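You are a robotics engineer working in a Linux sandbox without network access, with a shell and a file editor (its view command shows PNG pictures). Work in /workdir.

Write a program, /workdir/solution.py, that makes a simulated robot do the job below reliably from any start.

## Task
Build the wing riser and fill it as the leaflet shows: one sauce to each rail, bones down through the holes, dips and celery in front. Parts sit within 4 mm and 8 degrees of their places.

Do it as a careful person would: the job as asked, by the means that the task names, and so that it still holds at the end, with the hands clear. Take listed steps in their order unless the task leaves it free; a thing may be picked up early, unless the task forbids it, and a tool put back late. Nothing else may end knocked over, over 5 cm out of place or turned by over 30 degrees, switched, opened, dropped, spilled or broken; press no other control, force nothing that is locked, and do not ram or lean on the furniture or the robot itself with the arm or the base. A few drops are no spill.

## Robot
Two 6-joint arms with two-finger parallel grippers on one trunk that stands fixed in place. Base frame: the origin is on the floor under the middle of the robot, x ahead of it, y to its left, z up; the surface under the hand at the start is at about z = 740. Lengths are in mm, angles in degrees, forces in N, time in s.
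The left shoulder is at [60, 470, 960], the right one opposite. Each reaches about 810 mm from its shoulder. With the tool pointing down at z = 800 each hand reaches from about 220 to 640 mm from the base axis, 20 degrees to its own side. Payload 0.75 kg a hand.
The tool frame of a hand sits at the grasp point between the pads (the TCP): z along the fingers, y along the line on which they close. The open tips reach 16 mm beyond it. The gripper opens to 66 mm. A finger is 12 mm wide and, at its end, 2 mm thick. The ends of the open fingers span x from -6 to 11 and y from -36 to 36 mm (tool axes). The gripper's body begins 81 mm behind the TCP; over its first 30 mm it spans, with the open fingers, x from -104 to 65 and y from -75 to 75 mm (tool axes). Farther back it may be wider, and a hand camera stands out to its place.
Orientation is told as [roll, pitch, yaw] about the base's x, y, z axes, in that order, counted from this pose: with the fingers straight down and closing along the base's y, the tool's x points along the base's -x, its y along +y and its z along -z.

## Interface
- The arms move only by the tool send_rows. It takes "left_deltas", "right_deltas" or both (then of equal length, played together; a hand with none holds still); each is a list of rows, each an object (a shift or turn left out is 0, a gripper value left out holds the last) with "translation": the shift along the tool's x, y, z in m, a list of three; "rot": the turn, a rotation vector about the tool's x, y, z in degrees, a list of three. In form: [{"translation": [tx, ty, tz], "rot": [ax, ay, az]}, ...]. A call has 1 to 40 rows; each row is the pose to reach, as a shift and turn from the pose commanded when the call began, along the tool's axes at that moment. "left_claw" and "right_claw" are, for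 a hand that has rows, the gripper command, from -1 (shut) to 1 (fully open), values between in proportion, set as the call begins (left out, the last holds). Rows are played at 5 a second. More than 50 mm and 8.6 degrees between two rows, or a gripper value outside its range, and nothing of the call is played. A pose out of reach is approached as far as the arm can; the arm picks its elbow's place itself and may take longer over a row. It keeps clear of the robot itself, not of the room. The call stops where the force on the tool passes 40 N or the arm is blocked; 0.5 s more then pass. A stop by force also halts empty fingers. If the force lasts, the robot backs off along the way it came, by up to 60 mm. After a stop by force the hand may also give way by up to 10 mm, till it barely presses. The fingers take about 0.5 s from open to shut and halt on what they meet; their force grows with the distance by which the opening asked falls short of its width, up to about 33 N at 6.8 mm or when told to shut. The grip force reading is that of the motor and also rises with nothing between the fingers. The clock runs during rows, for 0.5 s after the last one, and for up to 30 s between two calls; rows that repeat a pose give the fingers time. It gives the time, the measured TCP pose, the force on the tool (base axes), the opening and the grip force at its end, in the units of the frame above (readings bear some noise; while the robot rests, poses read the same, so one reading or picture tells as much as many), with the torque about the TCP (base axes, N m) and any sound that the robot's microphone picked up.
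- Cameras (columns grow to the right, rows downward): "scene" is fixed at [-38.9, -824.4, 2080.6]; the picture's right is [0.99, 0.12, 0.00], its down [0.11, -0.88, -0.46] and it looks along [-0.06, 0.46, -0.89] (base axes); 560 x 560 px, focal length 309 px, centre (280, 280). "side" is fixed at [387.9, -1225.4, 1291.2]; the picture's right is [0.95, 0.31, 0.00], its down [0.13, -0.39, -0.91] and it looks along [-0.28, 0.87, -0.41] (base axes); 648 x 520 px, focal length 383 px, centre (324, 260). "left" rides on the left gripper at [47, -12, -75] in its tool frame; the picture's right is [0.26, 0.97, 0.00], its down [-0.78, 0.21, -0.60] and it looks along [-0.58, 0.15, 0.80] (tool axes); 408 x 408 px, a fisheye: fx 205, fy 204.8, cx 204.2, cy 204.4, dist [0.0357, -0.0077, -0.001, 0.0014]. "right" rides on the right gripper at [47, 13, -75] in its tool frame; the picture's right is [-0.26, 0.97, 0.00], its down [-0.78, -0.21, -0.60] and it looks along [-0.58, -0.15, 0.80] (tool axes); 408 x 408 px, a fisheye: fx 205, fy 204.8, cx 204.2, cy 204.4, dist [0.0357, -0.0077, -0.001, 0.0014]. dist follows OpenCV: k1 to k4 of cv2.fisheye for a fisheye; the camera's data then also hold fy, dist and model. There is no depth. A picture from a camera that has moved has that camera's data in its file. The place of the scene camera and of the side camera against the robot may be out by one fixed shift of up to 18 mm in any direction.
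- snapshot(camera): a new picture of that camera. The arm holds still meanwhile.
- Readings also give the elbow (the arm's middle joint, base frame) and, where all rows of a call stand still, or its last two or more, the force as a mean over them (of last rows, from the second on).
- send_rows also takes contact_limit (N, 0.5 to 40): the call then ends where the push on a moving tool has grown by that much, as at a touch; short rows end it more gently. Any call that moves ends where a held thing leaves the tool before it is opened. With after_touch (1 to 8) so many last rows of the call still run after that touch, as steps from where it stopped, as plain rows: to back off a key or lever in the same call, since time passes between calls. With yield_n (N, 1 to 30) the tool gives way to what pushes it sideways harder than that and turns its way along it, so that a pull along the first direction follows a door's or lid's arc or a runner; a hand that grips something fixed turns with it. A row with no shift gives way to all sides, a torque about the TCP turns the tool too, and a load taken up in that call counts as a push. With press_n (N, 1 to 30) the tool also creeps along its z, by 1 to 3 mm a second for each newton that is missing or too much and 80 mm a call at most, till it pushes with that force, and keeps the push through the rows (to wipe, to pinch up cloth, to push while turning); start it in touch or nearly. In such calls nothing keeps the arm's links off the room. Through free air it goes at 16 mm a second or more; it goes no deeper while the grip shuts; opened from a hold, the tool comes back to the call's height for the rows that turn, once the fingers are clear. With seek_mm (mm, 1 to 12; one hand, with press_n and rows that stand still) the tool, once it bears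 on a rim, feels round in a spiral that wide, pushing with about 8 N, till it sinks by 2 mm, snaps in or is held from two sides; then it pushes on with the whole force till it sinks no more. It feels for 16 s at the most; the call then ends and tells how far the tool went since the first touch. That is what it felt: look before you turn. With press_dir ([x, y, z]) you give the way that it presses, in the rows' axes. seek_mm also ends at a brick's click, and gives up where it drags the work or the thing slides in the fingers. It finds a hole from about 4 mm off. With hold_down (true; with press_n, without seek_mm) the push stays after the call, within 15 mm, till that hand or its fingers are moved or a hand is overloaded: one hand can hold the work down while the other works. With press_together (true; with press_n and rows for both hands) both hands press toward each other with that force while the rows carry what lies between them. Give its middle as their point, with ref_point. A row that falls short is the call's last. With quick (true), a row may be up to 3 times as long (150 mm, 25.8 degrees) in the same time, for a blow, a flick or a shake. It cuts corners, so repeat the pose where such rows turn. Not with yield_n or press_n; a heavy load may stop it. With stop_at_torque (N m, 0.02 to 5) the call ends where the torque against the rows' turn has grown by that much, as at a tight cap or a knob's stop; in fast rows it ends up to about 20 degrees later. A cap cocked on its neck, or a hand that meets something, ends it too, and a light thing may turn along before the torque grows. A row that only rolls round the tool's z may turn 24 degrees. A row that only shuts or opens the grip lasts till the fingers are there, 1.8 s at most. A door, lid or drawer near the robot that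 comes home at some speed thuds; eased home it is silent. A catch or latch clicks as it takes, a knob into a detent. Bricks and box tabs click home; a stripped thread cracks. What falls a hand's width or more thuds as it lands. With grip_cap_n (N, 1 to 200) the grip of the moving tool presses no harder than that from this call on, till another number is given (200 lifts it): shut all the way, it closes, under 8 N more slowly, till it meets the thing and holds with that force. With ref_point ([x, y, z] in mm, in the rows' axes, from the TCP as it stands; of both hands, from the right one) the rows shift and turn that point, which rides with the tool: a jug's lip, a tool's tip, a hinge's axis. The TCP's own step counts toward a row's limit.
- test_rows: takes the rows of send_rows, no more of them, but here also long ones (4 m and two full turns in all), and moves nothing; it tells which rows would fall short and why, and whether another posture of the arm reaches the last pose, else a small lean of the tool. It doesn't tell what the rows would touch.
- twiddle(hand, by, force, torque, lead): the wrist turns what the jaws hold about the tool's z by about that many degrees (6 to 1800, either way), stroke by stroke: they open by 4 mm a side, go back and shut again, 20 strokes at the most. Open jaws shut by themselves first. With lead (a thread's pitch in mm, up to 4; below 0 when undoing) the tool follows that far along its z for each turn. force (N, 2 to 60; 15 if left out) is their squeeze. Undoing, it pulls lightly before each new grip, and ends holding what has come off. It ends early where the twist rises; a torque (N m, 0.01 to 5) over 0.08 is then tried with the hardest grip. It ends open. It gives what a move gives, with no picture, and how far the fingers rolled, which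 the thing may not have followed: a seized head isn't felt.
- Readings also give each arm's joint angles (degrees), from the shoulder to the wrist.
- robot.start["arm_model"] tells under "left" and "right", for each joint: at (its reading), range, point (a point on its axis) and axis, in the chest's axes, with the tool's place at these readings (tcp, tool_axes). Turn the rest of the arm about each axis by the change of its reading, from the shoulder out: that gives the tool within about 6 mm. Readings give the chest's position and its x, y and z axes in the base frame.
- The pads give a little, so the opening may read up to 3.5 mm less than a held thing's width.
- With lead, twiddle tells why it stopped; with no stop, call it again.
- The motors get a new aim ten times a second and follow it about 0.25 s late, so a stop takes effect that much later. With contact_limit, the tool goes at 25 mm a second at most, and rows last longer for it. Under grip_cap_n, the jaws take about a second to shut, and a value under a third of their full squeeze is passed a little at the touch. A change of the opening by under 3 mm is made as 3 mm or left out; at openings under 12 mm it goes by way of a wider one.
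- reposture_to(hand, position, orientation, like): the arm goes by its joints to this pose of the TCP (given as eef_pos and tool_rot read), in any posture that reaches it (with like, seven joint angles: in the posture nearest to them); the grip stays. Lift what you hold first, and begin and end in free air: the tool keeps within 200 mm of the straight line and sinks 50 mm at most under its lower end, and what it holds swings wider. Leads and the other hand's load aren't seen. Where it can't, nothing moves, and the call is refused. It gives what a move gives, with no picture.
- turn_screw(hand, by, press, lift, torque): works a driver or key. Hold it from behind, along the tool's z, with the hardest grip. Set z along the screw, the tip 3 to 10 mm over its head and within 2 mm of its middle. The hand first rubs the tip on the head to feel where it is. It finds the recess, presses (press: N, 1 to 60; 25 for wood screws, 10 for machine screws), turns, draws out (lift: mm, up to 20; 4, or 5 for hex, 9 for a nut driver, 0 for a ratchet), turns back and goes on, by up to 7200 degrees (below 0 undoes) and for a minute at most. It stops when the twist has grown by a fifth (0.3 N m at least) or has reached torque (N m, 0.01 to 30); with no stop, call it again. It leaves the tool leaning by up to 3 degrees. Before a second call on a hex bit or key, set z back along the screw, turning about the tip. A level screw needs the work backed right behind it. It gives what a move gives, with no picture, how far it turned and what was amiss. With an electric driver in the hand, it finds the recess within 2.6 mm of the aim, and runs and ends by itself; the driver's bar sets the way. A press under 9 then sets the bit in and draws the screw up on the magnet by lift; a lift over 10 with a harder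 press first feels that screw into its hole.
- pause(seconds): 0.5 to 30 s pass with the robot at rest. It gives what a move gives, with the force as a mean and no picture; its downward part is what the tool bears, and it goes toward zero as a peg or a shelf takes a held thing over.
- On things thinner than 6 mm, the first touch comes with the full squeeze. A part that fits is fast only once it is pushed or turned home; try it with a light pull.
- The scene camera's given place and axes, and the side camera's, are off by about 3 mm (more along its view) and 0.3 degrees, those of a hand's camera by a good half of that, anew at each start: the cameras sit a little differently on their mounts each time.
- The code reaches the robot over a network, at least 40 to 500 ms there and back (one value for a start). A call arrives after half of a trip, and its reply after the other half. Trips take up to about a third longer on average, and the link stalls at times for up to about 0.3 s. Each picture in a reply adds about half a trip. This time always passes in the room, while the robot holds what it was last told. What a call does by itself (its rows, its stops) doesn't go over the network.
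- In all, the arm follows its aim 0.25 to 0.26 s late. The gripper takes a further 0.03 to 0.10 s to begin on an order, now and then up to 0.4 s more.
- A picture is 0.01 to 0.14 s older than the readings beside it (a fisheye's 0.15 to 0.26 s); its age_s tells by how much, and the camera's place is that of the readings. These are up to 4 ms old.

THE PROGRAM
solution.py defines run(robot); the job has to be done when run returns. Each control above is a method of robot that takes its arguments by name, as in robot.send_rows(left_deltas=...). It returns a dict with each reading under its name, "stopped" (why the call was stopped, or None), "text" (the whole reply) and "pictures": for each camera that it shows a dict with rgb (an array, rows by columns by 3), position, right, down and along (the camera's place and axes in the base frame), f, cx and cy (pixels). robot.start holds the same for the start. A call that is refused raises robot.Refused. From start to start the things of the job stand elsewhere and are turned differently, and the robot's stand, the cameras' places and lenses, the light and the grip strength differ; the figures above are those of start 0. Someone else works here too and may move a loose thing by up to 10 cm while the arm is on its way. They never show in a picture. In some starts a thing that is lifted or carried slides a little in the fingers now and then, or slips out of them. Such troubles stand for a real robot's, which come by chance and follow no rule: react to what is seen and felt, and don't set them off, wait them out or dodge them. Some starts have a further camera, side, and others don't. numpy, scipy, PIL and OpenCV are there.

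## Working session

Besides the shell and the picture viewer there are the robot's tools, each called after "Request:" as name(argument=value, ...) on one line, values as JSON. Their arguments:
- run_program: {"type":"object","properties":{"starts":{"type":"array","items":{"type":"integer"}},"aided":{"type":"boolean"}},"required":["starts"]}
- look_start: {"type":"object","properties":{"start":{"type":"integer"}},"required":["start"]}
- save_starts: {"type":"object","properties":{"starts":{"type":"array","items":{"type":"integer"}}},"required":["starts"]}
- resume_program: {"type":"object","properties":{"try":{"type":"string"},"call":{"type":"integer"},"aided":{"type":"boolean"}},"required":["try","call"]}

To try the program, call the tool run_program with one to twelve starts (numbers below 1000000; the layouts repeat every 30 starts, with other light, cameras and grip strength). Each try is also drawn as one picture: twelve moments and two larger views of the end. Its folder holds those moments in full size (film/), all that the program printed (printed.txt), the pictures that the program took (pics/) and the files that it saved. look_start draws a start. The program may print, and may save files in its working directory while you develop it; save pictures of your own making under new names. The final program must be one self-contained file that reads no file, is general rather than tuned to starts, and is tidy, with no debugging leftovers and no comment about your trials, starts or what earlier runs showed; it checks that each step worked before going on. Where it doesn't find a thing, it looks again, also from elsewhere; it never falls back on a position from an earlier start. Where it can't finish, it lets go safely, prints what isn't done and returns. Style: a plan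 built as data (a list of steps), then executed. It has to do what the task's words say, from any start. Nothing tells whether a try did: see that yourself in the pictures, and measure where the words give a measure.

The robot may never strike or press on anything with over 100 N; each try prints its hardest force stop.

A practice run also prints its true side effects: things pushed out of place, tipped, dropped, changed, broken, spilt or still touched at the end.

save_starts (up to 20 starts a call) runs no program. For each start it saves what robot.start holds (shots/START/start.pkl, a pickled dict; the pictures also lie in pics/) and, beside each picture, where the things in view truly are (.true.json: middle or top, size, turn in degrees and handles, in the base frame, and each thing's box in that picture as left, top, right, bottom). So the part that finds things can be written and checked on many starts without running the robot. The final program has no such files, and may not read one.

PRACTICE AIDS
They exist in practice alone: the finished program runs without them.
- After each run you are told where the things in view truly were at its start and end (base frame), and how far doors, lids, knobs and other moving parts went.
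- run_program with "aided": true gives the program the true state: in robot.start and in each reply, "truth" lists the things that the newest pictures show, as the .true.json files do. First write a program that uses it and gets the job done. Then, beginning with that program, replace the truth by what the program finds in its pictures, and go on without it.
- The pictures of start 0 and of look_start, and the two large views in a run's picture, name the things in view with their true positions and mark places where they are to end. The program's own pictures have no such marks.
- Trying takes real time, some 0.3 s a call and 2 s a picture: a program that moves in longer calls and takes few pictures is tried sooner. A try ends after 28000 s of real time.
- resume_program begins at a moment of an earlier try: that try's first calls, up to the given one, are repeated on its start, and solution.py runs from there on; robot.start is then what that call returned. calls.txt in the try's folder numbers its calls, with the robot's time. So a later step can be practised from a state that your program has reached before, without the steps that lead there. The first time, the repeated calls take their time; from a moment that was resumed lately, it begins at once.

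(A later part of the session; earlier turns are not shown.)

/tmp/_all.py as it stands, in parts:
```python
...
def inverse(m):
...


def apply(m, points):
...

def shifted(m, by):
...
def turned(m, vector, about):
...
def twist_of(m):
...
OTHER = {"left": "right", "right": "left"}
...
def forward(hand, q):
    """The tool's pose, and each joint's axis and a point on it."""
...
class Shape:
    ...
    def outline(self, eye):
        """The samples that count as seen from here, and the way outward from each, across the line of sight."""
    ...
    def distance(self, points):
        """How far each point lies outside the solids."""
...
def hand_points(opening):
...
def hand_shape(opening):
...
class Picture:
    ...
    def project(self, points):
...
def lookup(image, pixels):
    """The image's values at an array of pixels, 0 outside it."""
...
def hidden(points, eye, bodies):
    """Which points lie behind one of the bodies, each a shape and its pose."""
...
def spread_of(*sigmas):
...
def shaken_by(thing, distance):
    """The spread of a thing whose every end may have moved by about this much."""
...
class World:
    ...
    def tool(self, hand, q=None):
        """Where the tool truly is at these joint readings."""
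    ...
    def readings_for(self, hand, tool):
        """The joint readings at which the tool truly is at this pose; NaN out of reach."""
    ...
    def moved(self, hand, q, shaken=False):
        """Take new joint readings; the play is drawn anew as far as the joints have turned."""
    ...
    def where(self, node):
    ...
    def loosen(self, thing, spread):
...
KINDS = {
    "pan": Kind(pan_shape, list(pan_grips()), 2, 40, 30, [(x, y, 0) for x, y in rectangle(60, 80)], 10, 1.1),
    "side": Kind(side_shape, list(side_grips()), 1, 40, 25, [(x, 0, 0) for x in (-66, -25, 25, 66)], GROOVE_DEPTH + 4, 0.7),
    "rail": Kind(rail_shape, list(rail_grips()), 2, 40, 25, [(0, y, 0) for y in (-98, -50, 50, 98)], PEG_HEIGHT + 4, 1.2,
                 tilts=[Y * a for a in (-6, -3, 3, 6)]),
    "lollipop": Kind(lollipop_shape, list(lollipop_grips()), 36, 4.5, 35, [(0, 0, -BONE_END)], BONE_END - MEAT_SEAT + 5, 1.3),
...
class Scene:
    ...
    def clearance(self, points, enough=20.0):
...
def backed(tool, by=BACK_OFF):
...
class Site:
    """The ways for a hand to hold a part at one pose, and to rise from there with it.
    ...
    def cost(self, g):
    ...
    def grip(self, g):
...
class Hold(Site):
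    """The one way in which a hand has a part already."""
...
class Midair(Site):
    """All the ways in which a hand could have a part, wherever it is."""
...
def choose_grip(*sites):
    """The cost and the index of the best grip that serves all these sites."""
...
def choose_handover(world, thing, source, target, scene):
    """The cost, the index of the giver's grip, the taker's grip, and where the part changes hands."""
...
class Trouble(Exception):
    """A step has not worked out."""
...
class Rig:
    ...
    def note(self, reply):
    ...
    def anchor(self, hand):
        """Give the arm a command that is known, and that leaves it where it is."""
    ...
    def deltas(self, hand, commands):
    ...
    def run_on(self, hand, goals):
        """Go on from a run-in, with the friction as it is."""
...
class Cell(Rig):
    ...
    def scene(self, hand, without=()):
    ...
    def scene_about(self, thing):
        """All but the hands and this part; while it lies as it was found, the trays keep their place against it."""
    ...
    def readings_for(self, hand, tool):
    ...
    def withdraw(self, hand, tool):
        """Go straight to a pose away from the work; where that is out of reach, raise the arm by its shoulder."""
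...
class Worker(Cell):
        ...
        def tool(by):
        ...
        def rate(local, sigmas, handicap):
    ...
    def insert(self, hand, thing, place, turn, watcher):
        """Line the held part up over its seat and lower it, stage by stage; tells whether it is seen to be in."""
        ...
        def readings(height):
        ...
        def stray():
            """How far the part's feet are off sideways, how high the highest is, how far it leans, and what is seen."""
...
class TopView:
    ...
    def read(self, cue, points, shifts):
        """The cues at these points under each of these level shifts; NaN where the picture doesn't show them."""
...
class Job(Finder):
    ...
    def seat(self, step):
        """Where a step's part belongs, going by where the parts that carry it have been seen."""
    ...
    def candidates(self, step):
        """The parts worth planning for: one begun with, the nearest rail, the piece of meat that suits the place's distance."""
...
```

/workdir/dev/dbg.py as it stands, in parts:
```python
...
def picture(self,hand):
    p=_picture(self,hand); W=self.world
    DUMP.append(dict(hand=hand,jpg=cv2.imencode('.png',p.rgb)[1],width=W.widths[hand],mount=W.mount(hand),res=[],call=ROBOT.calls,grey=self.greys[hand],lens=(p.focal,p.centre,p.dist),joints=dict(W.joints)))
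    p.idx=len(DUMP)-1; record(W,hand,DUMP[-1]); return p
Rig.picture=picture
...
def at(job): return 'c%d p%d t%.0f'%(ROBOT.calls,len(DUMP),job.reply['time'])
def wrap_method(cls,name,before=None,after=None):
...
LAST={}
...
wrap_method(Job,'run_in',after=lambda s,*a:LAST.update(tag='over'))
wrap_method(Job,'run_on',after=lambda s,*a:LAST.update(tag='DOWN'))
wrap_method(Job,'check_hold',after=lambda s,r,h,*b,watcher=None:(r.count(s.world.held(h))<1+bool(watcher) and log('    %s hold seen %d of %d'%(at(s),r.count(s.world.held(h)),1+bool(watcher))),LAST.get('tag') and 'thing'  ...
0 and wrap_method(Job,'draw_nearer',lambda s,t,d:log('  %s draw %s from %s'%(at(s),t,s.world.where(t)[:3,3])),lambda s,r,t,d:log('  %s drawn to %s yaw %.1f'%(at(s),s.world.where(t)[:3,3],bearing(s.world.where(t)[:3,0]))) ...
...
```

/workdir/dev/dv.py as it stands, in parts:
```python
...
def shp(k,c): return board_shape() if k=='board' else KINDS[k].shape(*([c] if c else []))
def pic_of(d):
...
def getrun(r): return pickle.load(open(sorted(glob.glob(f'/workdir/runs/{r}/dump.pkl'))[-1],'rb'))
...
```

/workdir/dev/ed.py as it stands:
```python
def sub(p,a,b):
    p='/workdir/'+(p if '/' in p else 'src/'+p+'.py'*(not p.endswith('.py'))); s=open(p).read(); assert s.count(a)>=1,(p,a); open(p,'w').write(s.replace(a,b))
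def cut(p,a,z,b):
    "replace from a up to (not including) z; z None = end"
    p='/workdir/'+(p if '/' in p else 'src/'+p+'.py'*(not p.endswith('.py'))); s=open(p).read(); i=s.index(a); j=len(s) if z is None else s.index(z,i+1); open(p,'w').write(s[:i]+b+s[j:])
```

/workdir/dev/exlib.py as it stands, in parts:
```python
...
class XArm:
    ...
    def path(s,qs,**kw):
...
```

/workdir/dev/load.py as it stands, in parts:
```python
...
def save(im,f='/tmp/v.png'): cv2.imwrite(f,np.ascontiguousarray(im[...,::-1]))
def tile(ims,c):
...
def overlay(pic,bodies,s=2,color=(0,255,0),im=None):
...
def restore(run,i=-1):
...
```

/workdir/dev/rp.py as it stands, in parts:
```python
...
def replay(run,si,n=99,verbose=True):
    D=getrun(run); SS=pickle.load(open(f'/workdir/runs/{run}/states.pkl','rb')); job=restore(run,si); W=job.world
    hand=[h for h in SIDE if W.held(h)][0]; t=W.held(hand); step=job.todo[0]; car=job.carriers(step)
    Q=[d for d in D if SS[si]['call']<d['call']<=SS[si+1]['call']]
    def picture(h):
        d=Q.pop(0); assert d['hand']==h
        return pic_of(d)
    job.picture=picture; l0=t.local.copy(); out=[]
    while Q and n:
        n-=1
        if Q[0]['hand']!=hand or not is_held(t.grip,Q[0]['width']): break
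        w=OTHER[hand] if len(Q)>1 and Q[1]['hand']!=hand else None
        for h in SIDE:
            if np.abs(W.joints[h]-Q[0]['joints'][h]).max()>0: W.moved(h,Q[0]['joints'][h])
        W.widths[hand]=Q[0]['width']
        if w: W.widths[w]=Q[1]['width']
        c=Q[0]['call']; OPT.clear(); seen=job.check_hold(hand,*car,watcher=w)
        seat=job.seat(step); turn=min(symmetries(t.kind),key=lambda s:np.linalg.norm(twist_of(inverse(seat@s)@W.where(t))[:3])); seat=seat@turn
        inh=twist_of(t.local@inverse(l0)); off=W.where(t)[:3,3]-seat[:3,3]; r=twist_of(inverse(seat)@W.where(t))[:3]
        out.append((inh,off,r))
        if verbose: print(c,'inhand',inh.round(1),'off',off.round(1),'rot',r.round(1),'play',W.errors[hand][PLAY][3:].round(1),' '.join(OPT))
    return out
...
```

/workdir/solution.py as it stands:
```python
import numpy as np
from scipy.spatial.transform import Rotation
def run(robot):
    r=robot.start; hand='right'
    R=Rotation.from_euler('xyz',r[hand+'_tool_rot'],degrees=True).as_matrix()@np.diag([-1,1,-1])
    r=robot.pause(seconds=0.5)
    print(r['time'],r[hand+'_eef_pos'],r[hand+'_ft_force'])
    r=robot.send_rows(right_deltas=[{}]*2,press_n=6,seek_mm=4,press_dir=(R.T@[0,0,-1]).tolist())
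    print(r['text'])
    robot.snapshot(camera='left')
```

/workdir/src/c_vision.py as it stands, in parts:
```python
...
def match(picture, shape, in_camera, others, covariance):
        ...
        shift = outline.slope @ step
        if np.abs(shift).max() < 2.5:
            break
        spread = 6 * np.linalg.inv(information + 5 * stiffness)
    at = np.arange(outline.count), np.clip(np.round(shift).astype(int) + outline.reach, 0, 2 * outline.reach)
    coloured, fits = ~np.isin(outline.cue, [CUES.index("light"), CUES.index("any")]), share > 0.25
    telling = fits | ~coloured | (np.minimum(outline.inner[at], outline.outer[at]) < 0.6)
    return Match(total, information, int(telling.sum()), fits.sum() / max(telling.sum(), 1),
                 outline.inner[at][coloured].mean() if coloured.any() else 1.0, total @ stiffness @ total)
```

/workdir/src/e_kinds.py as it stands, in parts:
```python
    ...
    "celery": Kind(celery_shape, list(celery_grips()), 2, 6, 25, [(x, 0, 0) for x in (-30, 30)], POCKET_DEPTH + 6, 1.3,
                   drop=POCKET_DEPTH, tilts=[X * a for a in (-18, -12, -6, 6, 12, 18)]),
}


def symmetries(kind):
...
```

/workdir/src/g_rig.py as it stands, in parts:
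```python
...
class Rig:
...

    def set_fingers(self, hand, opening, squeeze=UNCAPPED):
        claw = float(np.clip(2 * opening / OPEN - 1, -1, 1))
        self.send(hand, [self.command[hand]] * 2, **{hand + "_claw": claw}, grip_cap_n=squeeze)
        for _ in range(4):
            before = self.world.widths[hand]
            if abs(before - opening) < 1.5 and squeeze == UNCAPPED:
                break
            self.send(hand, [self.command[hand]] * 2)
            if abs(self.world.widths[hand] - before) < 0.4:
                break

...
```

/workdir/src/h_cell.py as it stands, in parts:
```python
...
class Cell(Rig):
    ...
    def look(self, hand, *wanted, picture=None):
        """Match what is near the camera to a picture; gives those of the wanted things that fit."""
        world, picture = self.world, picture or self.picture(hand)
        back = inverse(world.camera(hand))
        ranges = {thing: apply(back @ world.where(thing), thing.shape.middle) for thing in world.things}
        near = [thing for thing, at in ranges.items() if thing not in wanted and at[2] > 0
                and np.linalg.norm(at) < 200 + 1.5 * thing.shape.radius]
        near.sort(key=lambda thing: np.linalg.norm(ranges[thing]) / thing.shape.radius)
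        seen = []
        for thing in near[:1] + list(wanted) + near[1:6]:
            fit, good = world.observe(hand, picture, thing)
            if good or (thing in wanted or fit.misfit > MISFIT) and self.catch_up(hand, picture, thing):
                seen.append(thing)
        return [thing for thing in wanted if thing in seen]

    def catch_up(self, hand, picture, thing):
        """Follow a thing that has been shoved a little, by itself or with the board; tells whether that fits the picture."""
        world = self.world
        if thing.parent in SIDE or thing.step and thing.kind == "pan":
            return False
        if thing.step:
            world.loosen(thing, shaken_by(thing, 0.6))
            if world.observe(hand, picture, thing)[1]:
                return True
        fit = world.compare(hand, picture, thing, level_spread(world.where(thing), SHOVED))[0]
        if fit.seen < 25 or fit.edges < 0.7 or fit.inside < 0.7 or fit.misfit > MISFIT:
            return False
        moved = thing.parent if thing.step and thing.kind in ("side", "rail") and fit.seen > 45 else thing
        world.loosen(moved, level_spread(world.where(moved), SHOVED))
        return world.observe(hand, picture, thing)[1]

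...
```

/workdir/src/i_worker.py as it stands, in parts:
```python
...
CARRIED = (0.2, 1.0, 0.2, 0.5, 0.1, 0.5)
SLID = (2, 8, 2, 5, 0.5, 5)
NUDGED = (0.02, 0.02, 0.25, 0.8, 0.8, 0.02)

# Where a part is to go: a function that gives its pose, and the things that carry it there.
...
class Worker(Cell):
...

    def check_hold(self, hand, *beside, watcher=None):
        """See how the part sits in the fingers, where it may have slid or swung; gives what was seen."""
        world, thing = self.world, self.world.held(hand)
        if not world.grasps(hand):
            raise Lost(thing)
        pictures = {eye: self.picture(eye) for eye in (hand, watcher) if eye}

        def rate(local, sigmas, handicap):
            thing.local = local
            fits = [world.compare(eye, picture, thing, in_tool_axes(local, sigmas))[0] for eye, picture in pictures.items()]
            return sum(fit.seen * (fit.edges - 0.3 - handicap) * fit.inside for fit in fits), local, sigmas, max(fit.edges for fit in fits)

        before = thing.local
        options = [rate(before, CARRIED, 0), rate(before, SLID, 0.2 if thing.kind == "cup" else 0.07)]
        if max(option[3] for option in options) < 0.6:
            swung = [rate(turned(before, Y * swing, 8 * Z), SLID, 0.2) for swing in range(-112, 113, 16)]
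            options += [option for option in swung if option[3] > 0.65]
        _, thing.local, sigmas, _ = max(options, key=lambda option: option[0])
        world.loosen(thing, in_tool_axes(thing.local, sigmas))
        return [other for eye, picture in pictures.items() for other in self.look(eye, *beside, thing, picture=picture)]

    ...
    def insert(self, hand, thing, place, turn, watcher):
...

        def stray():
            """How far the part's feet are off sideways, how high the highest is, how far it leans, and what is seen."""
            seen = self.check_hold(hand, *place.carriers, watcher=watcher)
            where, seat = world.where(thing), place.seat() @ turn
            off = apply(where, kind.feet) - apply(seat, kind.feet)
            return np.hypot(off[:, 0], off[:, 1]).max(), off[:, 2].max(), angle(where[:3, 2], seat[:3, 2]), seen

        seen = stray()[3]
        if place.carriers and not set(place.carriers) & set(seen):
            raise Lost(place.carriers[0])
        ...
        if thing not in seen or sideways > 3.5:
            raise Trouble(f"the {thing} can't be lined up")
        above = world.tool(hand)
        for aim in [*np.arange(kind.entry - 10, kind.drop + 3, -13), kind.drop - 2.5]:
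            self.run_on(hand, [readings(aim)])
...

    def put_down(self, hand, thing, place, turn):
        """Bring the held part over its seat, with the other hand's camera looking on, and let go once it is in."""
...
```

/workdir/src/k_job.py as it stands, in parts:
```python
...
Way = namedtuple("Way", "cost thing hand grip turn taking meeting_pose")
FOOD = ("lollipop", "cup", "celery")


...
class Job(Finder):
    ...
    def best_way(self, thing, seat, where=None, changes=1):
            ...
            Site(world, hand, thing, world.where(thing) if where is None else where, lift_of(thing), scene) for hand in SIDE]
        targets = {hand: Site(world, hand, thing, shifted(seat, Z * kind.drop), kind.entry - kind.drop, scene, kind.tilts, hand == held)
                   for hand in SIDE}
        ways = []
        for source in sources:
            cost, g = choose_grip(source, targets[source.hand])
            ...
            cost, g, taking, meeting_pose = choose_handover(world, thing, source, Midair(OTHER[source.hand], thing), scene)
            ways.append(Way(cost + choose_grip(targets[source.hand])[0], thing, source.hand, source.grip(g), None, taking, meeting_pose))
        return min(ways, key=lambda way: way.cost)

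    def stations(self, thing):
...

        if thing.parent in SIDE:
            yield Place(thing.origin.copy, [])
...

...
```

```bash
cd /workdir && sed -n 120,170p src/b_shapes.py; python3 dev/dv.py 022_start107 0:58 | grep -o "^[0-9]* c[0-9]* [lr]\|!\?board([^)]*)" | tr '\n' ' ' | sed 's/ \([0-9]* c\)/\n\1/g' | grep board | paste - - - | cut -c1-200; python3 dev/dv.py 022_start107 34 35 >/dev/null
```

```text
    s.prism(rectangle(120, 135), X, Y, -BOARD_THICKNESS, 0, "walnut", step=4)
    for side in (-1, 1):
        s.square_hole(RISER_X - 69.7, RISER_X + 69.7, side * GROOVE_Y - 5.35, side * GROOVE_Y + 5.35, 0)
        s.square_hole(FRONT_X - 37.2, FRONT_X + 37.2, side * CELERY_Y - 11.65, side * CELERY_Y + 11.65, 0)
    for k in (-1, 0, 1):
        s.round_hole(np.array([FRONT_X, k * POCKET_PITCH, 0]), 22.7, 28)
    s.solid((-120, -135, -BOARD_THICKNESS), (120, 135, 0))
    for side in (-1, 1):
        s.solid((RISER_X + side * 67, -50, 0), (RISER_X + side * 70, 50, RIB_HEIGHT))
        s.solid((RISER_X - 40, side * 87, 0), (RISER_X + 40, side * 90, RIB_HEIGHT))
    return s.done()


def side_shape():
    s = Shape(heart=50)
    low, middle, high = STEP_TOPS
    s.prism([(-69, 0), (69, 0), (69, high), (23, high), (23, middle), (-23, middle), (-23, low), (-69, low)],
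            X, Z, -4.5, 4.5, "wood")
    for k, top in enumerate(STEP_TOPS):
        x = (k - 1) * STEP_RUN
        s.solid((x - 23, -4.5, 0), (x + 23, 4.5, top))
        s.solid((x - 4, -4, top), (x + 4, 4, top + PEG_HEIGHT), DRUM)
        s.lathe(np.array([x, 0, top]), [(4, 2), (4, 12), (2.8, 14.4), (0, 15.4)], "wood", around=12)
    return s.done()


def rail_shape():
    s = Shape(heart=RAIL_THICKNESS)
    s.prism(rectangle(18, 113), X, Y, 0, RAIL_THICKNESS, "wood")
    for k in (-1, 0, 1):
        s.round_hole(np.array([0, k * HOLE_PITCH, RAIL_THICKNESS]), 7.7, 16)
    for k in (-1, 1):
        s.round_hole(np.array([0, k * GROOVE_Y, RAIL_THICKNESS]), 4.75, 12)
    for k in (-1, 1):
        s.solid((k * 7.7, -113, 0), (k * 18, 113, RAIL_THICKNESS))
        s.solid((-18, k * 7.7, 0), (18, k * (HOLE_PITCH - 7.7), RAIL_THICKNESS))
        s.solid((-18, k * (HOLE_PITCH + 7.7), 0), (18, k * 113, RAIL_THICKNESS))
    return s.done()


def pan_shape():
    s = Shape(roughness=0.4)
    for k in (-1, 1):
        s.line((k * 65, -72, 15), (k * 65, 72, 15), Z, k * X, "light", rim=True)
        s.line((-52, k * 85, 15), (52, k * 85, 15), Z, k * Y, "light", rim=True)
        s.solid((k * 63.5 - 1.5, -83, 0), (k * 63.5 + 1.5, 83, PAN_HEIGHT))
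        s.solid((-63, k * 83.5 - 1.5, 0), (63, k * 83.5 + 1.5, PAN_HEIGHT))
    s.solid((-63, -83, 0), (63, 83, 1.5))
    return s.done()


0 c23 l board(390 0.86 0.98 0)	1 c26 l board(401 0.76 0.98 2)	2 c29 l board(402 0.85 0.98 4)
3 c32 l board(421 0.80 0.99 1)	4 c37 r board(415 0.84 0.94 0)	5 c40 r board(406 0.88 0.97 0)
6 c43 r board(378 0.76 0.93 1)	7 c46 r board(410 0.86 0.94 1)	9 c54 l board(144 0.94 0.99 2)
12 c63 l board(111 0.87 0.93 0)	14 c71 r board(193 0.92 0.99 2)	18 c86 l board(52 0.81 0.91 1)
19 c88 l board(16 0.94 0.93 1)	20 c90 l board(16 1.00 0.83 0)	21 c94 l !board(0 0.00 0.00 0)
22 c100 l board(208 0.76 0.84 3)	23 c101 r board(268 0.80 0.95 4)	24 c103 l board(191 0.75 0.84 1)
25 c104 r board(263 0.81 0.96 3)	26 c106 l board(216 0.66 0.84 1)	27 c107 r board(257 0.80 0.97 1)
28 c109 l board(187 0.76 0.81 1)	29 c110 r board(256 0.73 0.96 1)	30 c112 l board(197 0.77 0.82 1)
31 c113 r board(260 0.73 0.97 1)	32 c115 l board(187 0.75 0.82 5)	33 c116 r board(259 0.71 0.95 0)
34 c118 l board(188 0.73 0.80 2)	35 c119 r board(258 0.75 0.96 1)	36 c121 l board(223 0.65 0.81 1)
37 c122 r board(261 0.69 0.96 1)	38 c125 l board(320 0.65 0.58 1)	39 c126 r board(285 0.68 0.79 0)
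40 c132 l board(49 0.98 0.93 2)	41 c135 l !board(12 0.25 0.99 0)	42 c137 l !board(0 0.00 0.00 0)
43 c141 l board(27 0.56 0.98 0)	44 c144 l board(200 0.65 0.69 4)	45 c148 r board(124 0.63 0.99 2)
46 c150 r board(106 0.65 0.97 1)	47 c152 r board(78 0.67 0.99 3)	48 c157 r board(86 0.66 0.95 1)
49 c158 l board(212 0.58 0.70 2)	50 c167 r board(28 0.61 0.91 0)	51 c168 l !board(157 0.55 0.24 5)
52 c170 r board(33 0.45 0.89 1)	53 c171 l !board(122 0.57 0.17 1)	54 c173 r !board(37 0.43 0.87 2)
55 c174 l !board(114 0.55 0.15 5)	56 c176 r !board(37 0.14 0.87 0) board(38 0.71 0.76 4)	57 c177 l !board(110 0.09 0.03 6) 
```

View /tmp/v.png

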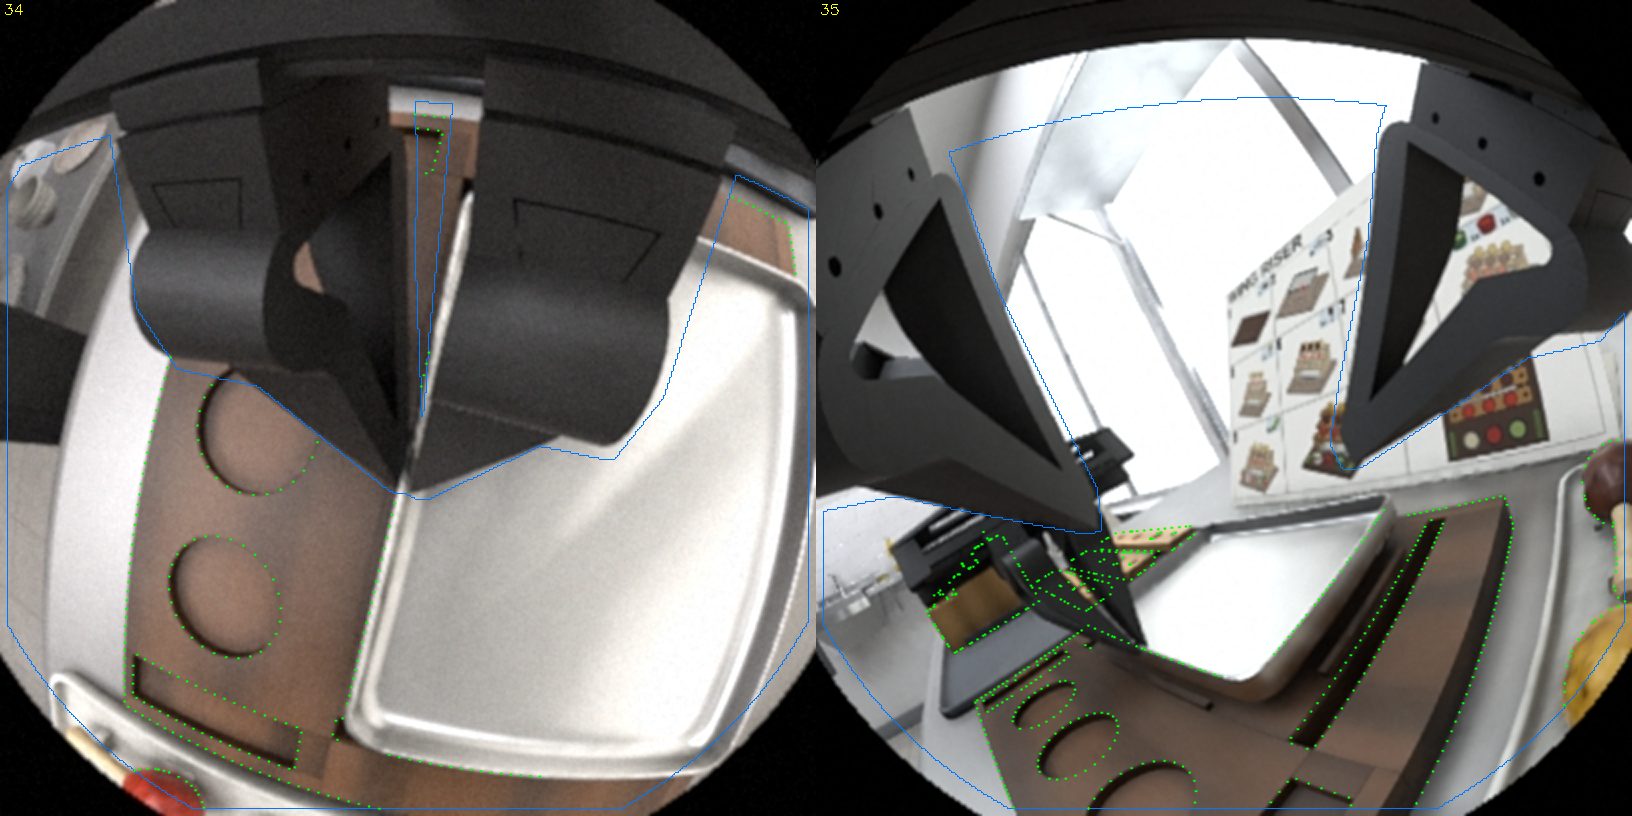

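```bash
cd /workdir/dev && cat > /tmp/col.py <<'E'
import sys; sys.path.insert(0,'/workdir/dev')
from dv import *
g=np.array([(x,y,0.3) for x in range(-112,113,14) for y in range(-126,127,14) if abs(abs(y)-98)>8 or x<-35],float)
for run in sorted(glob.glob('/workdir/runs/022_*')):
    D=getrun(os.path.basename(run)); rows={'left':[],'right':[]}
    for i,d in list(enumerate(D))[:200:2]+list(enumerate(D))[1:200:6]:
        B=[M for k,c,M in d['things'] if k=='board']
        if not B: continue
        p=pic_of(d); P=apply(B[0],g); px=p.project(P); ok=lookup(p.clear,px)>0.99
        ok&=~hidden(P,np.zeros(3),[(shp(k,c),M) for k,c,M in d['things'] if k!='board']+[(hand_shape(round(d['other'][0])),d['other'][1])])
        if ok.sum()<25: continue
        sm=cv2.GaussianBlur(p.rgb.astype(np.float32),(0,0),.8); c=np.array([lookup(sm[...,k].copy(),px[ok]) for k in range(3)]).T
        f=np.log(c/d['grey']+6); u,v=f[:,0]-f[:,1],f[:,1]-f[:,2]
        rows[d['hand']].append((np.median(np.arctan2(v,u)/RAD),np.median(np.hypot(u,v)),np.median(f.mean(1)),np.median(lookup(p.cues[CUES.index('walnut')],px[ok]))))
    for h,r in rows.items():
        r=np.array(r); print(run[-8:],h[0],[x['grey'] for x in D if x['hand']==h][0].round(2),len(r),'hue',np.percentile(r[:,0],[3,50,97]).round(),'str',np.percentile(r[:,1],[3,50,97]).round(2),'lev',np.percentile(r[:,2],[3,50,97]).round(1),'cue',np.percentile(r[:,3],[3,20,50]).round(2))
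E
python3 /tmp/col.py
```

```text
start101 l [1.07 1.   0.95] 68 hue [32. 36. 40.] str [0.02 0.24 0.31] lev [4.3 4.6 4.9] cue [0. 1. 1.]
start101 r [1.04 1.   0.91] 28 hue [33. 36. 39.] str [0.18 0.22 0.29] lev [4.  4.4 4.8] cue [1. 1. 1.]
start102 l [0.96 1.   1.  ] 39 hue [29. 33. 36.] str [0.19 0.21 0.26] lev [4.1 4.5 4.6] cue [1. 1. 1.]
start102 r [1.03 1.   0.99] 22 hue [31. 34. 36.] str [0.17 0.22 0.25] lev [4.  4.2 4.6] cue [1. 1. 1.]
start103 l [1.04 1.   0.97] 35 hue [31. 33. 36.] str [0.19 0.23 0.27] lev [4.4 4.6 4.8] cue [1. 1. 1.]
start103 r [1.05 1.   0.96] 25 hue [29. 32. 35.] str [0.18 0.21 0.26] lev [4.1 4.5 4.8] cue [1. 1. 1.]
start107 l [1.04 1.   0.97] 41 hue [20. 26. 37.] str [0.07 0.15 0.27] lev [4.5 4.8 4.9] cue [0.18 0.53 1.  ]
start107 r [0.99 1.   0.99] 45 hue [-113.   32.   62.] str [0.01 0.02 0.21] lev [4.3 5.  5.1] cue [0. 0. 0.]
start108 l [1.02 1.   0.99] 50 hue [28. 32. 38.] str [0.1  0.2  0.29] lev [4.4 4.7 4.8] cue [0.43 1.   1.  ]
start108 r [1.04 1.   0.99] 26 hue [-82.  31.  46.] str [0.01 0.17 0.22] lev [4.2 4.5 5.1] cue [0. 0. 1.]
start112 l [1.03 1.   0.97] 40 hue [34. 37. 39.] str [0.24 0.28 0.32] lev [4.1 4.6 4.7] cue [1. 1. 1.]
start112 r [1.03 1.   0.96] 38 hue [23. 32. 37.] str [0.14 0.19 0.28] lev [4.1 4.5 4.8] cue [1. 1. 1.]
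start113 l [1.05 1.   0.97] 33 hue [33. 38. 39.] str [0.22 0.3  0.34] lev [4.  4.2 4.4] cue [1. 1. 1.]
start113 r [1.01 1.   1.  ] 29 hue [29. 32. 38.] str [0.16 0.19 0.23] lev [3.8 4.3 4.5] cue [0.91 1.   1.  ]
start115 l [1.07 1.   0.95] 46 hue [28. 32. 38.] str [0.15 0.21 0.31] lev [4.1 4.5 4.8] cue [1. 1. 1.]
start115 r [1. 1. 1.] 30 hue [26. 29. 33.] str [0.14 0.18 0.24] lev [4.2 4.7 4.8] cue [1. 1. 1.]
start119 l [1.01 1.   1.01] 38 hue [27. 31. 35.] str [0.16 0.19 0.26] lev [4.2 4.6 4.7] cue [1. 1. 1.]
start119 r [1.01 1.   0.96] 39 hue [29. 32. 35.] str [0.16 0.2  0.25] lev [4.1 4.2 4.8] cue [1. 1. 1.]
_start90 l [1.04 1.   0.98] 50 hue [27. 31. 37.] str [0.17 0.21 0.28] lev [4.4 4.5 4.7] cue [1. 1. 1.]
_start90 r [1.02 1.   1.  ] 19 hue [28. 33. 36.] str [0.16 0.21 0.28] lev [4.  4.3 4.6] cue [0.95 1.   1.  ]
_start91 l [1.01 1.   0.97] 58 hue [33. 36. 49.] str [0.2  0.24 0.32] lev [4.2 4.4 4.6] cue [0.13 1.   1.  ]
_start91 r [1.02 1.   0.96] 20 hue [30. 34. 38.] str [0.17 0.21 0.29] lev [3.9 4.2 4.5] cue [1. 1. 1.]
_start94 l [1.08 1.   0.93] 70 hue [-134.   36.   39.] str [0.03 0.21 0.32] lev [4.4 4.6 5.5] cue [0. 0. 1.]
_start94 r [1.05 1.   0.92] 36 hue [15. 34. 41.] str [0.02 0.13 0.22] lev [4.2 4.5 4.9] cue [0.   0.   0.88]
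```

```bash
cd /workdir/dev && cat > /tmp/why2.py <<'E'
import sys; sys.path.insert(0,'/workdir/dev')
from load import *
job=restore(sys.argv[1],int(sys.argv[2])); W=job.world; step=job.todo[0]; seat=job.seat(step)
t=job.candidates(step)[0]; h=t.parent; kind=KINDS[t.kind]; scene=job.scene_about(t)
print(t,h,'inhand',twist_of(t.local@t.grip.pose),'seat',seat[:3,3])
s=Site(W,h,t,shifted(seat,Z*kind.drop),kind.entry-kind.drop,scene,kind.tilts,True)
k=s.costs[:,0].argmin(); tool=s.tools[k,0]; print('strain',s.costs[:,0].min(),'q',W.readings_for(h,tool),W.readings_for(h,backed(tool)))
for name,w,tools in (('open',t.grip.opening,[backed(tool,b) for b in (0,22,45)]+[shifted(tool,Z*s.rise)]),('shut',t.grip.width,[tool])):
    P=hand_points(w); body=P[:,2]<-35
    for part,m in (('fing',~body),('body',body)):
        pts=np.vstack([apply(T,P[m]) for T in tools])
        print(name,part,'%.1f'%scene.clearance(pts),sorted((round(float(o.shape.distance(apply(inverse(W.where(o)),pts)).min()),1),str(o)) for o in W.things if o is not t)[:2])
print('cost',s.cost(0))
o=Site(W,OTHER[h],t,shifted(seat,Z*kind.drop),kind.entry-kind.drop,scene,kind.tilts); c=np.array([o.cost(g) for g in range(len(o.grips))]); print('other: clear',np.isfinite(c).sum(),c.min())
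print('handover',choose_handover(W,t,Hold(t),o,scene)[0], 'midair',choose_handover(W,t,Hold(t),Midair(OTHER[h],t),scene)[0], choose_grip(s))
E
python3 /tmp/why2.py 022_start107 14; python3 /tmp/why2.py 022_start107 22; python3 /tmp/why2.py 022_start108 11
```

```text
side right inhand [ 0.3   4.46  0.53 -0.75  0.01 -1.79] seat [598.49 -40.54 751.92]
strain 0.15909979497804919 q [  51.09   62.33   65.81 -102.9    47.91  129.34] [  54.84   56.38   76.84 -103.59   52.17  134.4 ]
open fing 20.0 [(24.1, 'pan'), (34.0, 'board')]
open body 1.3 [(1.3, 'board'), (20.0, 'pan')]
shut fing 20.0 [(24.1, 'pan'), (34.0, 'board')]
shut body 1.3 [(1.3, 'board'), (20.2, 'pan')]
cost inf
other: clear 0 inf
handover inf midair 0.1399090586339059 (np.float64(inf), np.int64(0))
side right inhand [ 0.05  4.66  0.74 -0.86 -0.19 -1.25] seat [598.16 -42.18 751.58]
strain 0.16634420147928494 q [  51.21   62.39   65.85 -102.58   48.48  129.04] [  55.     56.52   76.74 -103.14   52.71  134.02]
open fing 20.0 [(23.8, 'pan'), (34.0, 'board')]
open body 0.9 [(0.9, 'board'), (19.6, 'pan')]
shut fing 20.0 [(23.9, 'pan'), (34.0, 'board')]
shut body 0.9 [(0.9, 'board'), (19.9, 'pan')]
cost inf
other: clear 0 inf
handover inf midair 0.13943127330001923 (np.float64(inf), np.int64(0))
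side right inhand [ 0.13  3.91  0.54 -1.38  0.39  0.03] seat [ 539.99 -138.11  747.59]
strain 0.17825864356181736 q [  50.73   48.41   98.36 -114.58   58.46  148.72] [  55.57   44.07  105.66 -111.48   61.97  150.65]
open fing 20.0 [(24.8, 'pan'), (33.6, 'board')]
open body 2.0 [(2.0, 'board'), (19.7, 'pan')]
shut fing 20.0 [(24.7, 'pan'), (33.7, 'board')]
shut body 2.0 [(2.0, 'board'), (20.2, 'pan')]
cost inf
other: clear 0 inf
handover inf midair 0.14126511060505312 (np.float64(inf), np.int64(0))
```

```bash
cd /workdir && sed -n '190,193p;220,223p' runs/022_start108/calls.txt; sed -i 's/seek_mm=4/seek_mm=6/; s/print(r\[.text.\])/print([l for l in r["text"].split("\\n") if l.startswith(("time","the","right_eef","right_ft_f","stop","heard"))])/' solution.py
```

```text
190 266.7 s snapshot
191 268.6 s send_rows
192 268.8 s snapshot
193 269.1 s snapshot
220 296.5 s snapshot
221 298.4 s send_rows
222 298.6 s snapshot
223 298.9 s snapshot
```

Request:
resume_program(try="022_start108", call=191)

```text
start 108: the program ran to its end; ended at 275 s after 3 calls; force stops 0; side effects: wings side is still touched; picture: runs/024_start108/film.png
truly, at the start (base frame, mm): wing riser board middle [493.0, -43.0, 752.0], turned -91.0 degrees; drip pan middle [415.0, 218.0, 752.0], turned -90.0 degrees; stepped side middle [419.0, 377.0, 802.0], turned -90.0 degrees; stepped side middle [419.0, 333.0, 802.0], turned -90.0 degrees; wing rail middle [520.0, 265.0, 757.0], turned -90.0 degrees; buffalo chicken lollipop middle [501.0, -304.0, 760.0], turned -88.0 degrees; buffalo chicken lollipop middle [602.0, -361.0, 760.0], turned -88.0 degrees; buffalo chicken lollipop middle [399.0, -247.0, 760.0], turned -88.0 degrees; wing rail middle [576.0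, 265.0, 757.0], turned -90.0 degrees; barbecue chicken lollipop middle [599.0, -241.0, 760.0], turned -88.0 degrees; barbecue chicken lollipop middle [400.0, -307.0, 760.0], turned -88.0 degrees; barbecue chicken lollipop middle [502.0, -364.0, 760.0], turned -88.0 degrees; wing rail middle [632.0, 265.0, 757.0], turned -90.0 degrees; lemon chicken lollipop middle [402.0, -367.0, 760.0], turned -88.0 degrees; lemon chicken lollipop middle [499.0, -244.0, 760.0], turned -88.0 degrees; lemon chicken lollipop middle [600.0, -301.0, 760.0], turned -88.0 degrees
truly, at the end (base frame, mm): wing riser board middle [493.0, -43.0, 752.0], turned -92.0 degrees; drip pan middle [532.0, -45.0, 768.0], turned 89.0 degrees; stepped side middle [530.0, -143.0, 807.0], turned -91.0 degrees; stepped side middle [419.0, 333.0, 802.0], turned -90.0 degrees; wing rail middle [520.0, 265.0, 757.0], turned -90.0 degrees; buffalo chicken lollipop middle [501.0, -304.0, 760.0], turned -88.0 degrees; buffalo chicken lollipop middle [602.0, -361.0, 760.0], turned -88.0 degrees; buffalo chicken lollipop middle [399.0, -247.0, 760.0], turned -88.0 degrees; wing rail middle [576.0, 265.0, 757.0], turned -90.0 degrees; barbecue chicken lollipop middle [599.0, -241.0, 760.0], turned -88.0 degrees; barbecue chicken lollipop middle [400.0, -307.0, 760.0], turned -88.0 degrees; barbecue chicken lollipop middle [502.0, -364.0, 760.0], turned -88.0 degrees; wing rail middle [632.0, 265.0, 757.0], turned -90.0 degrees; lemon chicken lollipop middle [402.0, -367.0, 760.0], turned -88.0 degrees; lemon chicken lollipop middle [499.0, -244.0, 760.0], turned -88.0 degrees; lemon chicken lollipop middle [600.0, -301.0, 760.0], turned -88.0 degrees
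269.8 [524.0, -146.7, 826.7] [-5.2, -4.4, 6.5]
['time: 274.4', 'right_eef_pos: [522.6, -148.9, 815.9]', 'right_ft_force: [-0.5, -1.0, 1.5]', 'the right tool went since the first touch: [-1.2, -2.5, -10.9]', 'stopped in row 2 (right hand): it sank and bears again, or is held from two sides; the commanded pose is now the measured one']
```

```bash
cd /workdir/dev && cat > /tmp/c2.py <<'E'
import sys; sys.path.insert(0,'/workdir/dev')
from dv import *
D=getrun('022_start107'); ims=[]
for i in (51,55):
    d=D[i]; p=pic_of(d); sm=cv2.GaussianBlur(p.rgb.astype(np.float32),(0,0),.8); f=np.log(sm/d['grey']+6); u,v=f[...,0]-f[...,1],f[...,1]-f[...,2]
    hue,st=np.arctan2(v,u)/RAD,np.hypot(u,v)
    im=overlay(p,[(shp(k,c),M) for k,c,M in d['things'] if k in('board','pan','side')],1.25)
    cue=cv2.resize((p.cues[CUES.index('walnut')]*255).astype(np.uint8),None,fx=1.25,fy=1.25)
    ims+=[im[::-1,::-1],np.dstack([cue]*3)[::-1,::-1]]
    B=[M for k,c,M in d['things'] if k=='board'][0]
    for x,y in [(-100,0),(-100,60),(-100,-60),(-45,0),(-45,60),(-45,-60),(0,120),(60,120),(100,120),(-45,110)]:
        c,r=p.project(apply(B,np.array([x,y,0.]))).round().astype(int)
        if 0<=r<408 and 0<=c<408 and i==51: print(x,y,p.clear[r,c],sm[r,c].round(),round(hue[r,c]),round(float(st[r,c]),2))
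save(tile(ims[:2],2))
E
python3 /tmp/c2.py
```

```text
-100 0 1.0 [96. 77. 70.] 18 0.18
-100 -60 1.0 [101.  78.  63.] 39 0.26
-45 0 1.0 [126. 101.  87.] 31 0.21
-45 60 1.0 [120. 102.  92.] 27 0.13
-45 -60 1.0 [93. 69. 53.] 40 0.31
0 120 1.0 [126. 102.  90.] 29 0.19
60 120 0.0 [57. 55. 53.] -155 0.01
100 120 0.0 [139. 111.  94.] 36 0.22
```

View /tmp/v.png

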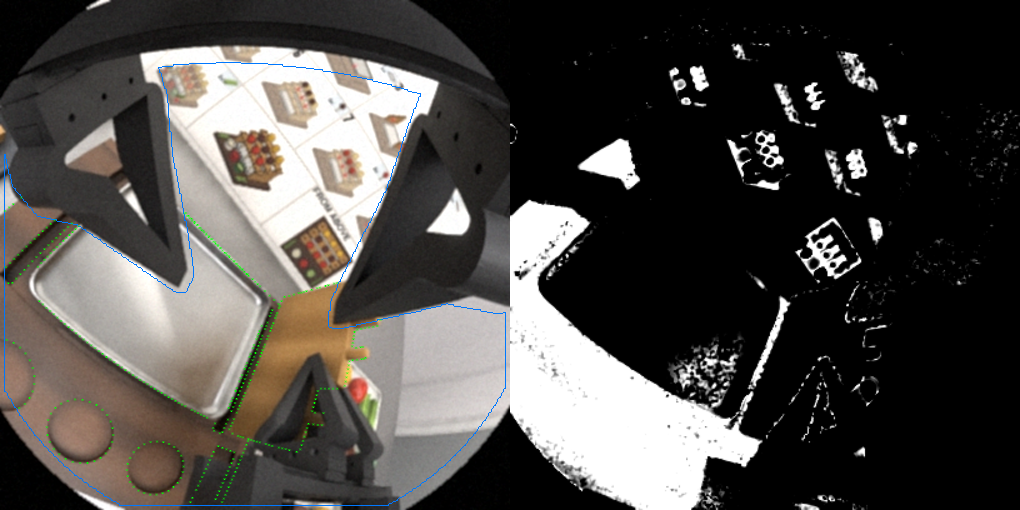

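```bash
cd /workdir && cat > /tmp/e2.py <<'E'
import sys; sys.path.insert(0,'/workdir/dev')
from ed import *
sub('c_vision','''                 outline.inner[at][coloured].mean() if coloured.any() else 1.0, total @ stiffness @ total)''',
'''                 np.where(coloured, outline.inner[at], 1)[coloured | fits].mean() if coloured.any() else 1.0, total @ stiffness @ total)''')
sub('h_cell','''        if fit.seen < 25 or fit.edges''','''        if fit.seen < (70 if thing.kind == "board" else 25) or fit.edges''')
sub('h_cell','fit.seen > 45 else thing','fit.seen > 70 else thing')
sub('h_cell','''        near = [thing for thing, at in ranges.items() if thing not in wanted and at[2] > 0
''','''        near = [thing for thing, at in ranges.items() if thing not in wanted and at[2] > 0 and not (thing.step and thing.kind == "pan")
''')
sub('h_cell','''if thing.parent in SIDE or thing.step and thing.kind == "pan":''','''if thing.parent in SIDE:''')
sub('i_worker','''SLID = (2, 8, 2, 5, 0.5, 5)
''','''SLID = (2, 8, 2, 5, 0.5, 5)
SLID_FLAT = (0.3, 8, 0.3, 5, 0.2, 5)
''')
sub('i_worker','''watcher=None):
        """See how the part sits in the fingers, where it may have slid or swung; gives what was seen."""''','''watcher=None, carried=True):
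        """See how the part sits in the fingers, where it may have slid or swung, most likely if carried; gives what was seen."""''')
sub('i_worker','''        before = thing.local
        options = [rate(before, CARRIED, 0), rate(before, SLID, 0.2 if thing.kind == "cup" else 0.07)]''','''        before, slid = thing.local, SLID_FLAT if thing.grip.width < 12 else SLID
        options = [rate(before, CARRIED, 0), rate(before, slid, 0.07 if carried and thing.kind != "cup" else 0.2)]''')
sub('i_worker','rate(turned(before, Y * swing, 8 * Z), SLID, 0.2)','rate(turned(before, Y * swing, 8 * Z), slid, 0.2)')
sub('i_worker','def stray():','def stray(carried=False):')
sub('i_worker','watcher=watcher)\n            where, seat','watcher=watcher, carried=carried)\n            where, seat')
sub('i_worker','seen = stray()[3]','seen = stray(carried=True)[3]')
cut('i_worker','''        above = world.tool(hand)
''','''    def put_down''','''        def shake(hard):
            world.moved(hand, world.joints[hand], shaken=hard)
            world.loosen(self.board, spread_of(*NUDGED))
            for other in world.things:
                if other.step:
                    world.loosen(other, shaken_by(other, 0.25 if kind.entry > 12 else 0.1))

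        above = world.tool(hand)
        for aim in [*np.arange(kind.entry - 10, kind.drop + 3, -13), kind.drop - 2.5]:
            self.run_on(hand, [readings(aim)])
            shake(aim < kind.drop)
            sideways, height, tilt, _ = stray()
            depth = max(kind.entry - 15 - aim, 0)
            if sideways > 3.5 + depth / 10 or height > max(aim + 5.5, min(kind.entry / 3, 6)) or tilt > 5 + depth / 7:
                break
        else:
            return True
        if thing.kind not in FOOD and place.carriers and sideways < 5 and tilt < 5:
            self.feel_down(hand)
            for _ in range(2):
                shake(True)
                sideways, height, tilt, _ = stray()
            if sideways < 3.5 and height < 3:
                return True
        self.withdraw(hand, shifted(above, Z * 10))
        return False

''')
sub('i_worker','''            raise Trouble(f"the {thing} can't be lined up")
''','''            raise Trouble(f"the {thing} can't be lined up")

''')
sub('k_job','FOOD = ("lollipop", "cup", "celery")\n','')
sub('e_kinds','''tilts=[X * a for a in (-18, -12, -6, 6, 12, 18)]),
}
''','''tilts=[X * a for a in (-18, -12, -6, 6, 12, 18)]),
}
FOOD = ("lollipop", "cup", "celery")
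''')
sub('g_rig','''    def set_fingers(''','''    def feel_down(self, hand):
        """Let a part that bears on the rim of its place feel its way in."""
        down = -forward(hand, self.command[hand])[0][2, :3]
        self.note(self.robot.send_rows(**self.deltas(hand, [self.command[hand]] * 2), press_n=6, press_dir=down.tolist(), seek_mm=6))
        self.anchor(hand)

    def set_fingers(''')
sub('k_job','''            ways.append(Way(cost + choose_grip(targets[source.hand])[0], thing,''','''            ways.append(Way(cost + choose_grip(target(source.hand))[0], thing,''')
sub('k_job','''        targets = {hand: Site(world, hand, thing, shifted(seat, Z * kind.drop), kind.entry - kind.drop, scene, kind.tilts, hand == held)
                   for hand in SIDE}
        ways = []
''','''
        def target(hand, as_held=False):
            return Site(world, hand, thing, shifted(seat, Z * kind.drop), kind.entry - kind.drop, scene, kind.tilts, as_held)

        targets, ways = {hand: target(hand, hand == held) for hand in SIDE}, []
''')
sub('dev/dbg.py',"lambda s,r,h,*b,watcher=None:","lambda s,r,h,*b,watcher=None,**k:")
sub('dev/dbg.py',"joints=dict(W.joints)))\n    p.idx","joints=dict(W.joints),truth=ROBOT.truth))\n    p.idx")
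sub('dev/dbg.py',"wrap_method(Job,'run_on',","wrap_method(Job,'feel_down',after=lambda s,*a:LAST.update(tag='FELT'))\nwrap_method(Job,'run_on',")
E
python3 /tmp/e2.py; cat dev/only.py dev/mk.sh; cd dev;  sed -i 's/watcher=w)/watcher=w,carried=not out)/' rp.py; python3 rp.py 022_start107 6; python3 - <<'E'
import json,glob
f=sorted(glob.glob('/workdir/shots/*/pics/*.true.json'))[0]; print(open(f).read()[:700])
E
```

```text
_build_plan=build_plan
def build_plan(board): return [s for s in _build_plan(board) if s.kind in ('cup','celery')]
#!/bin/bash
# mk.sh [experiment.py ...] : solution.py = src + experiment
cd /workdir; cat src/[a-z]_*.py > solution.py; for f in "$@"; do cat dev/$f >> solution.py; done; python3 -m py_compile solution.py && rm -rf __pycache__
167 inhand [ 0.4  0.3  0.2  0.5 -0.  -0.1] off [ 1.8  1.7 34.2] rot [ 0.4 -0.6 -0.4] play [-0.   0.1 -0.1] 68/0.74/3 73/0.92/3 68/0.74/2 73/0.92/2
170 inhand [ 0.3  0.6  0.4  0.4 -0.1  0.1] off [-0.6 -1.5 18.8] rot [ 0.3  0.8 -0.2] play [ 0.1  0.  -0. ] 64/0.75/1 72/0.90/11 63/0.78/1 72/0.92/9
173 inhand [ 0.3  0.4  0.4  0.3 -0.2  0.1] off [ 1.4 -1.  16. ] rot [-0.1 -0.3 -0.4] play [-0. -0. -0.] 67/0.69/1 41/0.88/1 67/0.69/1 41/0.90/2
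176 inhand [ 0.4  0.5  0.4  0.3 -0.2  0.2] off [-1.   0.9 15.9] rot [-0.1  0.  -0.1] play [-0.  -0.  -0.1] 71/0.65/0 42/0.83/1 71/0.65/0 42/0.83/0
179 inhand [ 0.2  1.2  0.8  0.6 -0.2  0.2] off [-1.6  5.4 18.2] rot [-0.8  0.5  0.1] play [-0.  0.  0.] 68/0.76/6 36/0.83/0 68/0.76/3 36/0.83/0
182 inhand [ 0.3  0.4  0.5  0.3 -0.3  0.1] off [ 1.3  4.  22.5] rot [-1.4 -1.2  0.4] play [-0.  0. -0.] 63/0.73/3 36/0.81/1 68/0.65/7 36/0.81/1
185 inhand [ 0.3  0.6  0.6  0.2 -0.2  0.1] off [-1.   3.5 18. ] rot [-1.1 -0.2  0.3] play [-0.  0.  0.] 74/0.51/0 35/0.86/1 48/0.60/3 35/0.86/0
188 inhand [ 0.4  0.7  0.5  0.5 -0.2  0.2] off [ 2.   2.8 19.2] rot [-2.9 -3.2  0.5] play [-0.1  0.  -0.1] 75/0.49/0 43/0.88/1 74/0.49/0 43/0.88/0
191 inhand [ 0.3  0.7  0.5  0.1 -0.3  0.2] off [ 3.9  0.4 19. ] rot [-3.4 -3.4  0.7] play [-0.1 -0.  -0.1] 71/0.62/1 53/0.89/0 71/0.61/0 53/0.89/0
{"time_s": 0.0, "things": [{"name": "wing riser board", "centre": [499.0, 7.0, 752.0], "size": [270.0, 240.0, 24.0], "yaw": -93.0, "tilt": 0, "foot_top_z": [740.0, 764.0], "box": [55, 86, 192, 221]}, {"name": "drip pan", "centre": [415.0, 268.0, 752.0], "size": [170.0, 130.0, 16.0], "yaw": -90.0, "tilt": 0, "foot_top_z": [744.0, 760.0], "box": [197, 119, 291, 195]}, {"name": "stepped side", "centre": [419.0, 427.0, 802.0], "size": [9.0, 138.0, 117.0], "yaw": -90.0, "tilt": 0, "foot_top_z": [744.0, 861.0], "box": [300, 154, 330, 204]}, {"name": "stepped side", "centre": [419.0, 383.0, 802.0], "size": [9.0, 138.0, 117.0], "yaw": -90.0, "tilt": 0, "foot_top_z": [744.0, 861.0], "box": [281, 147,
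```

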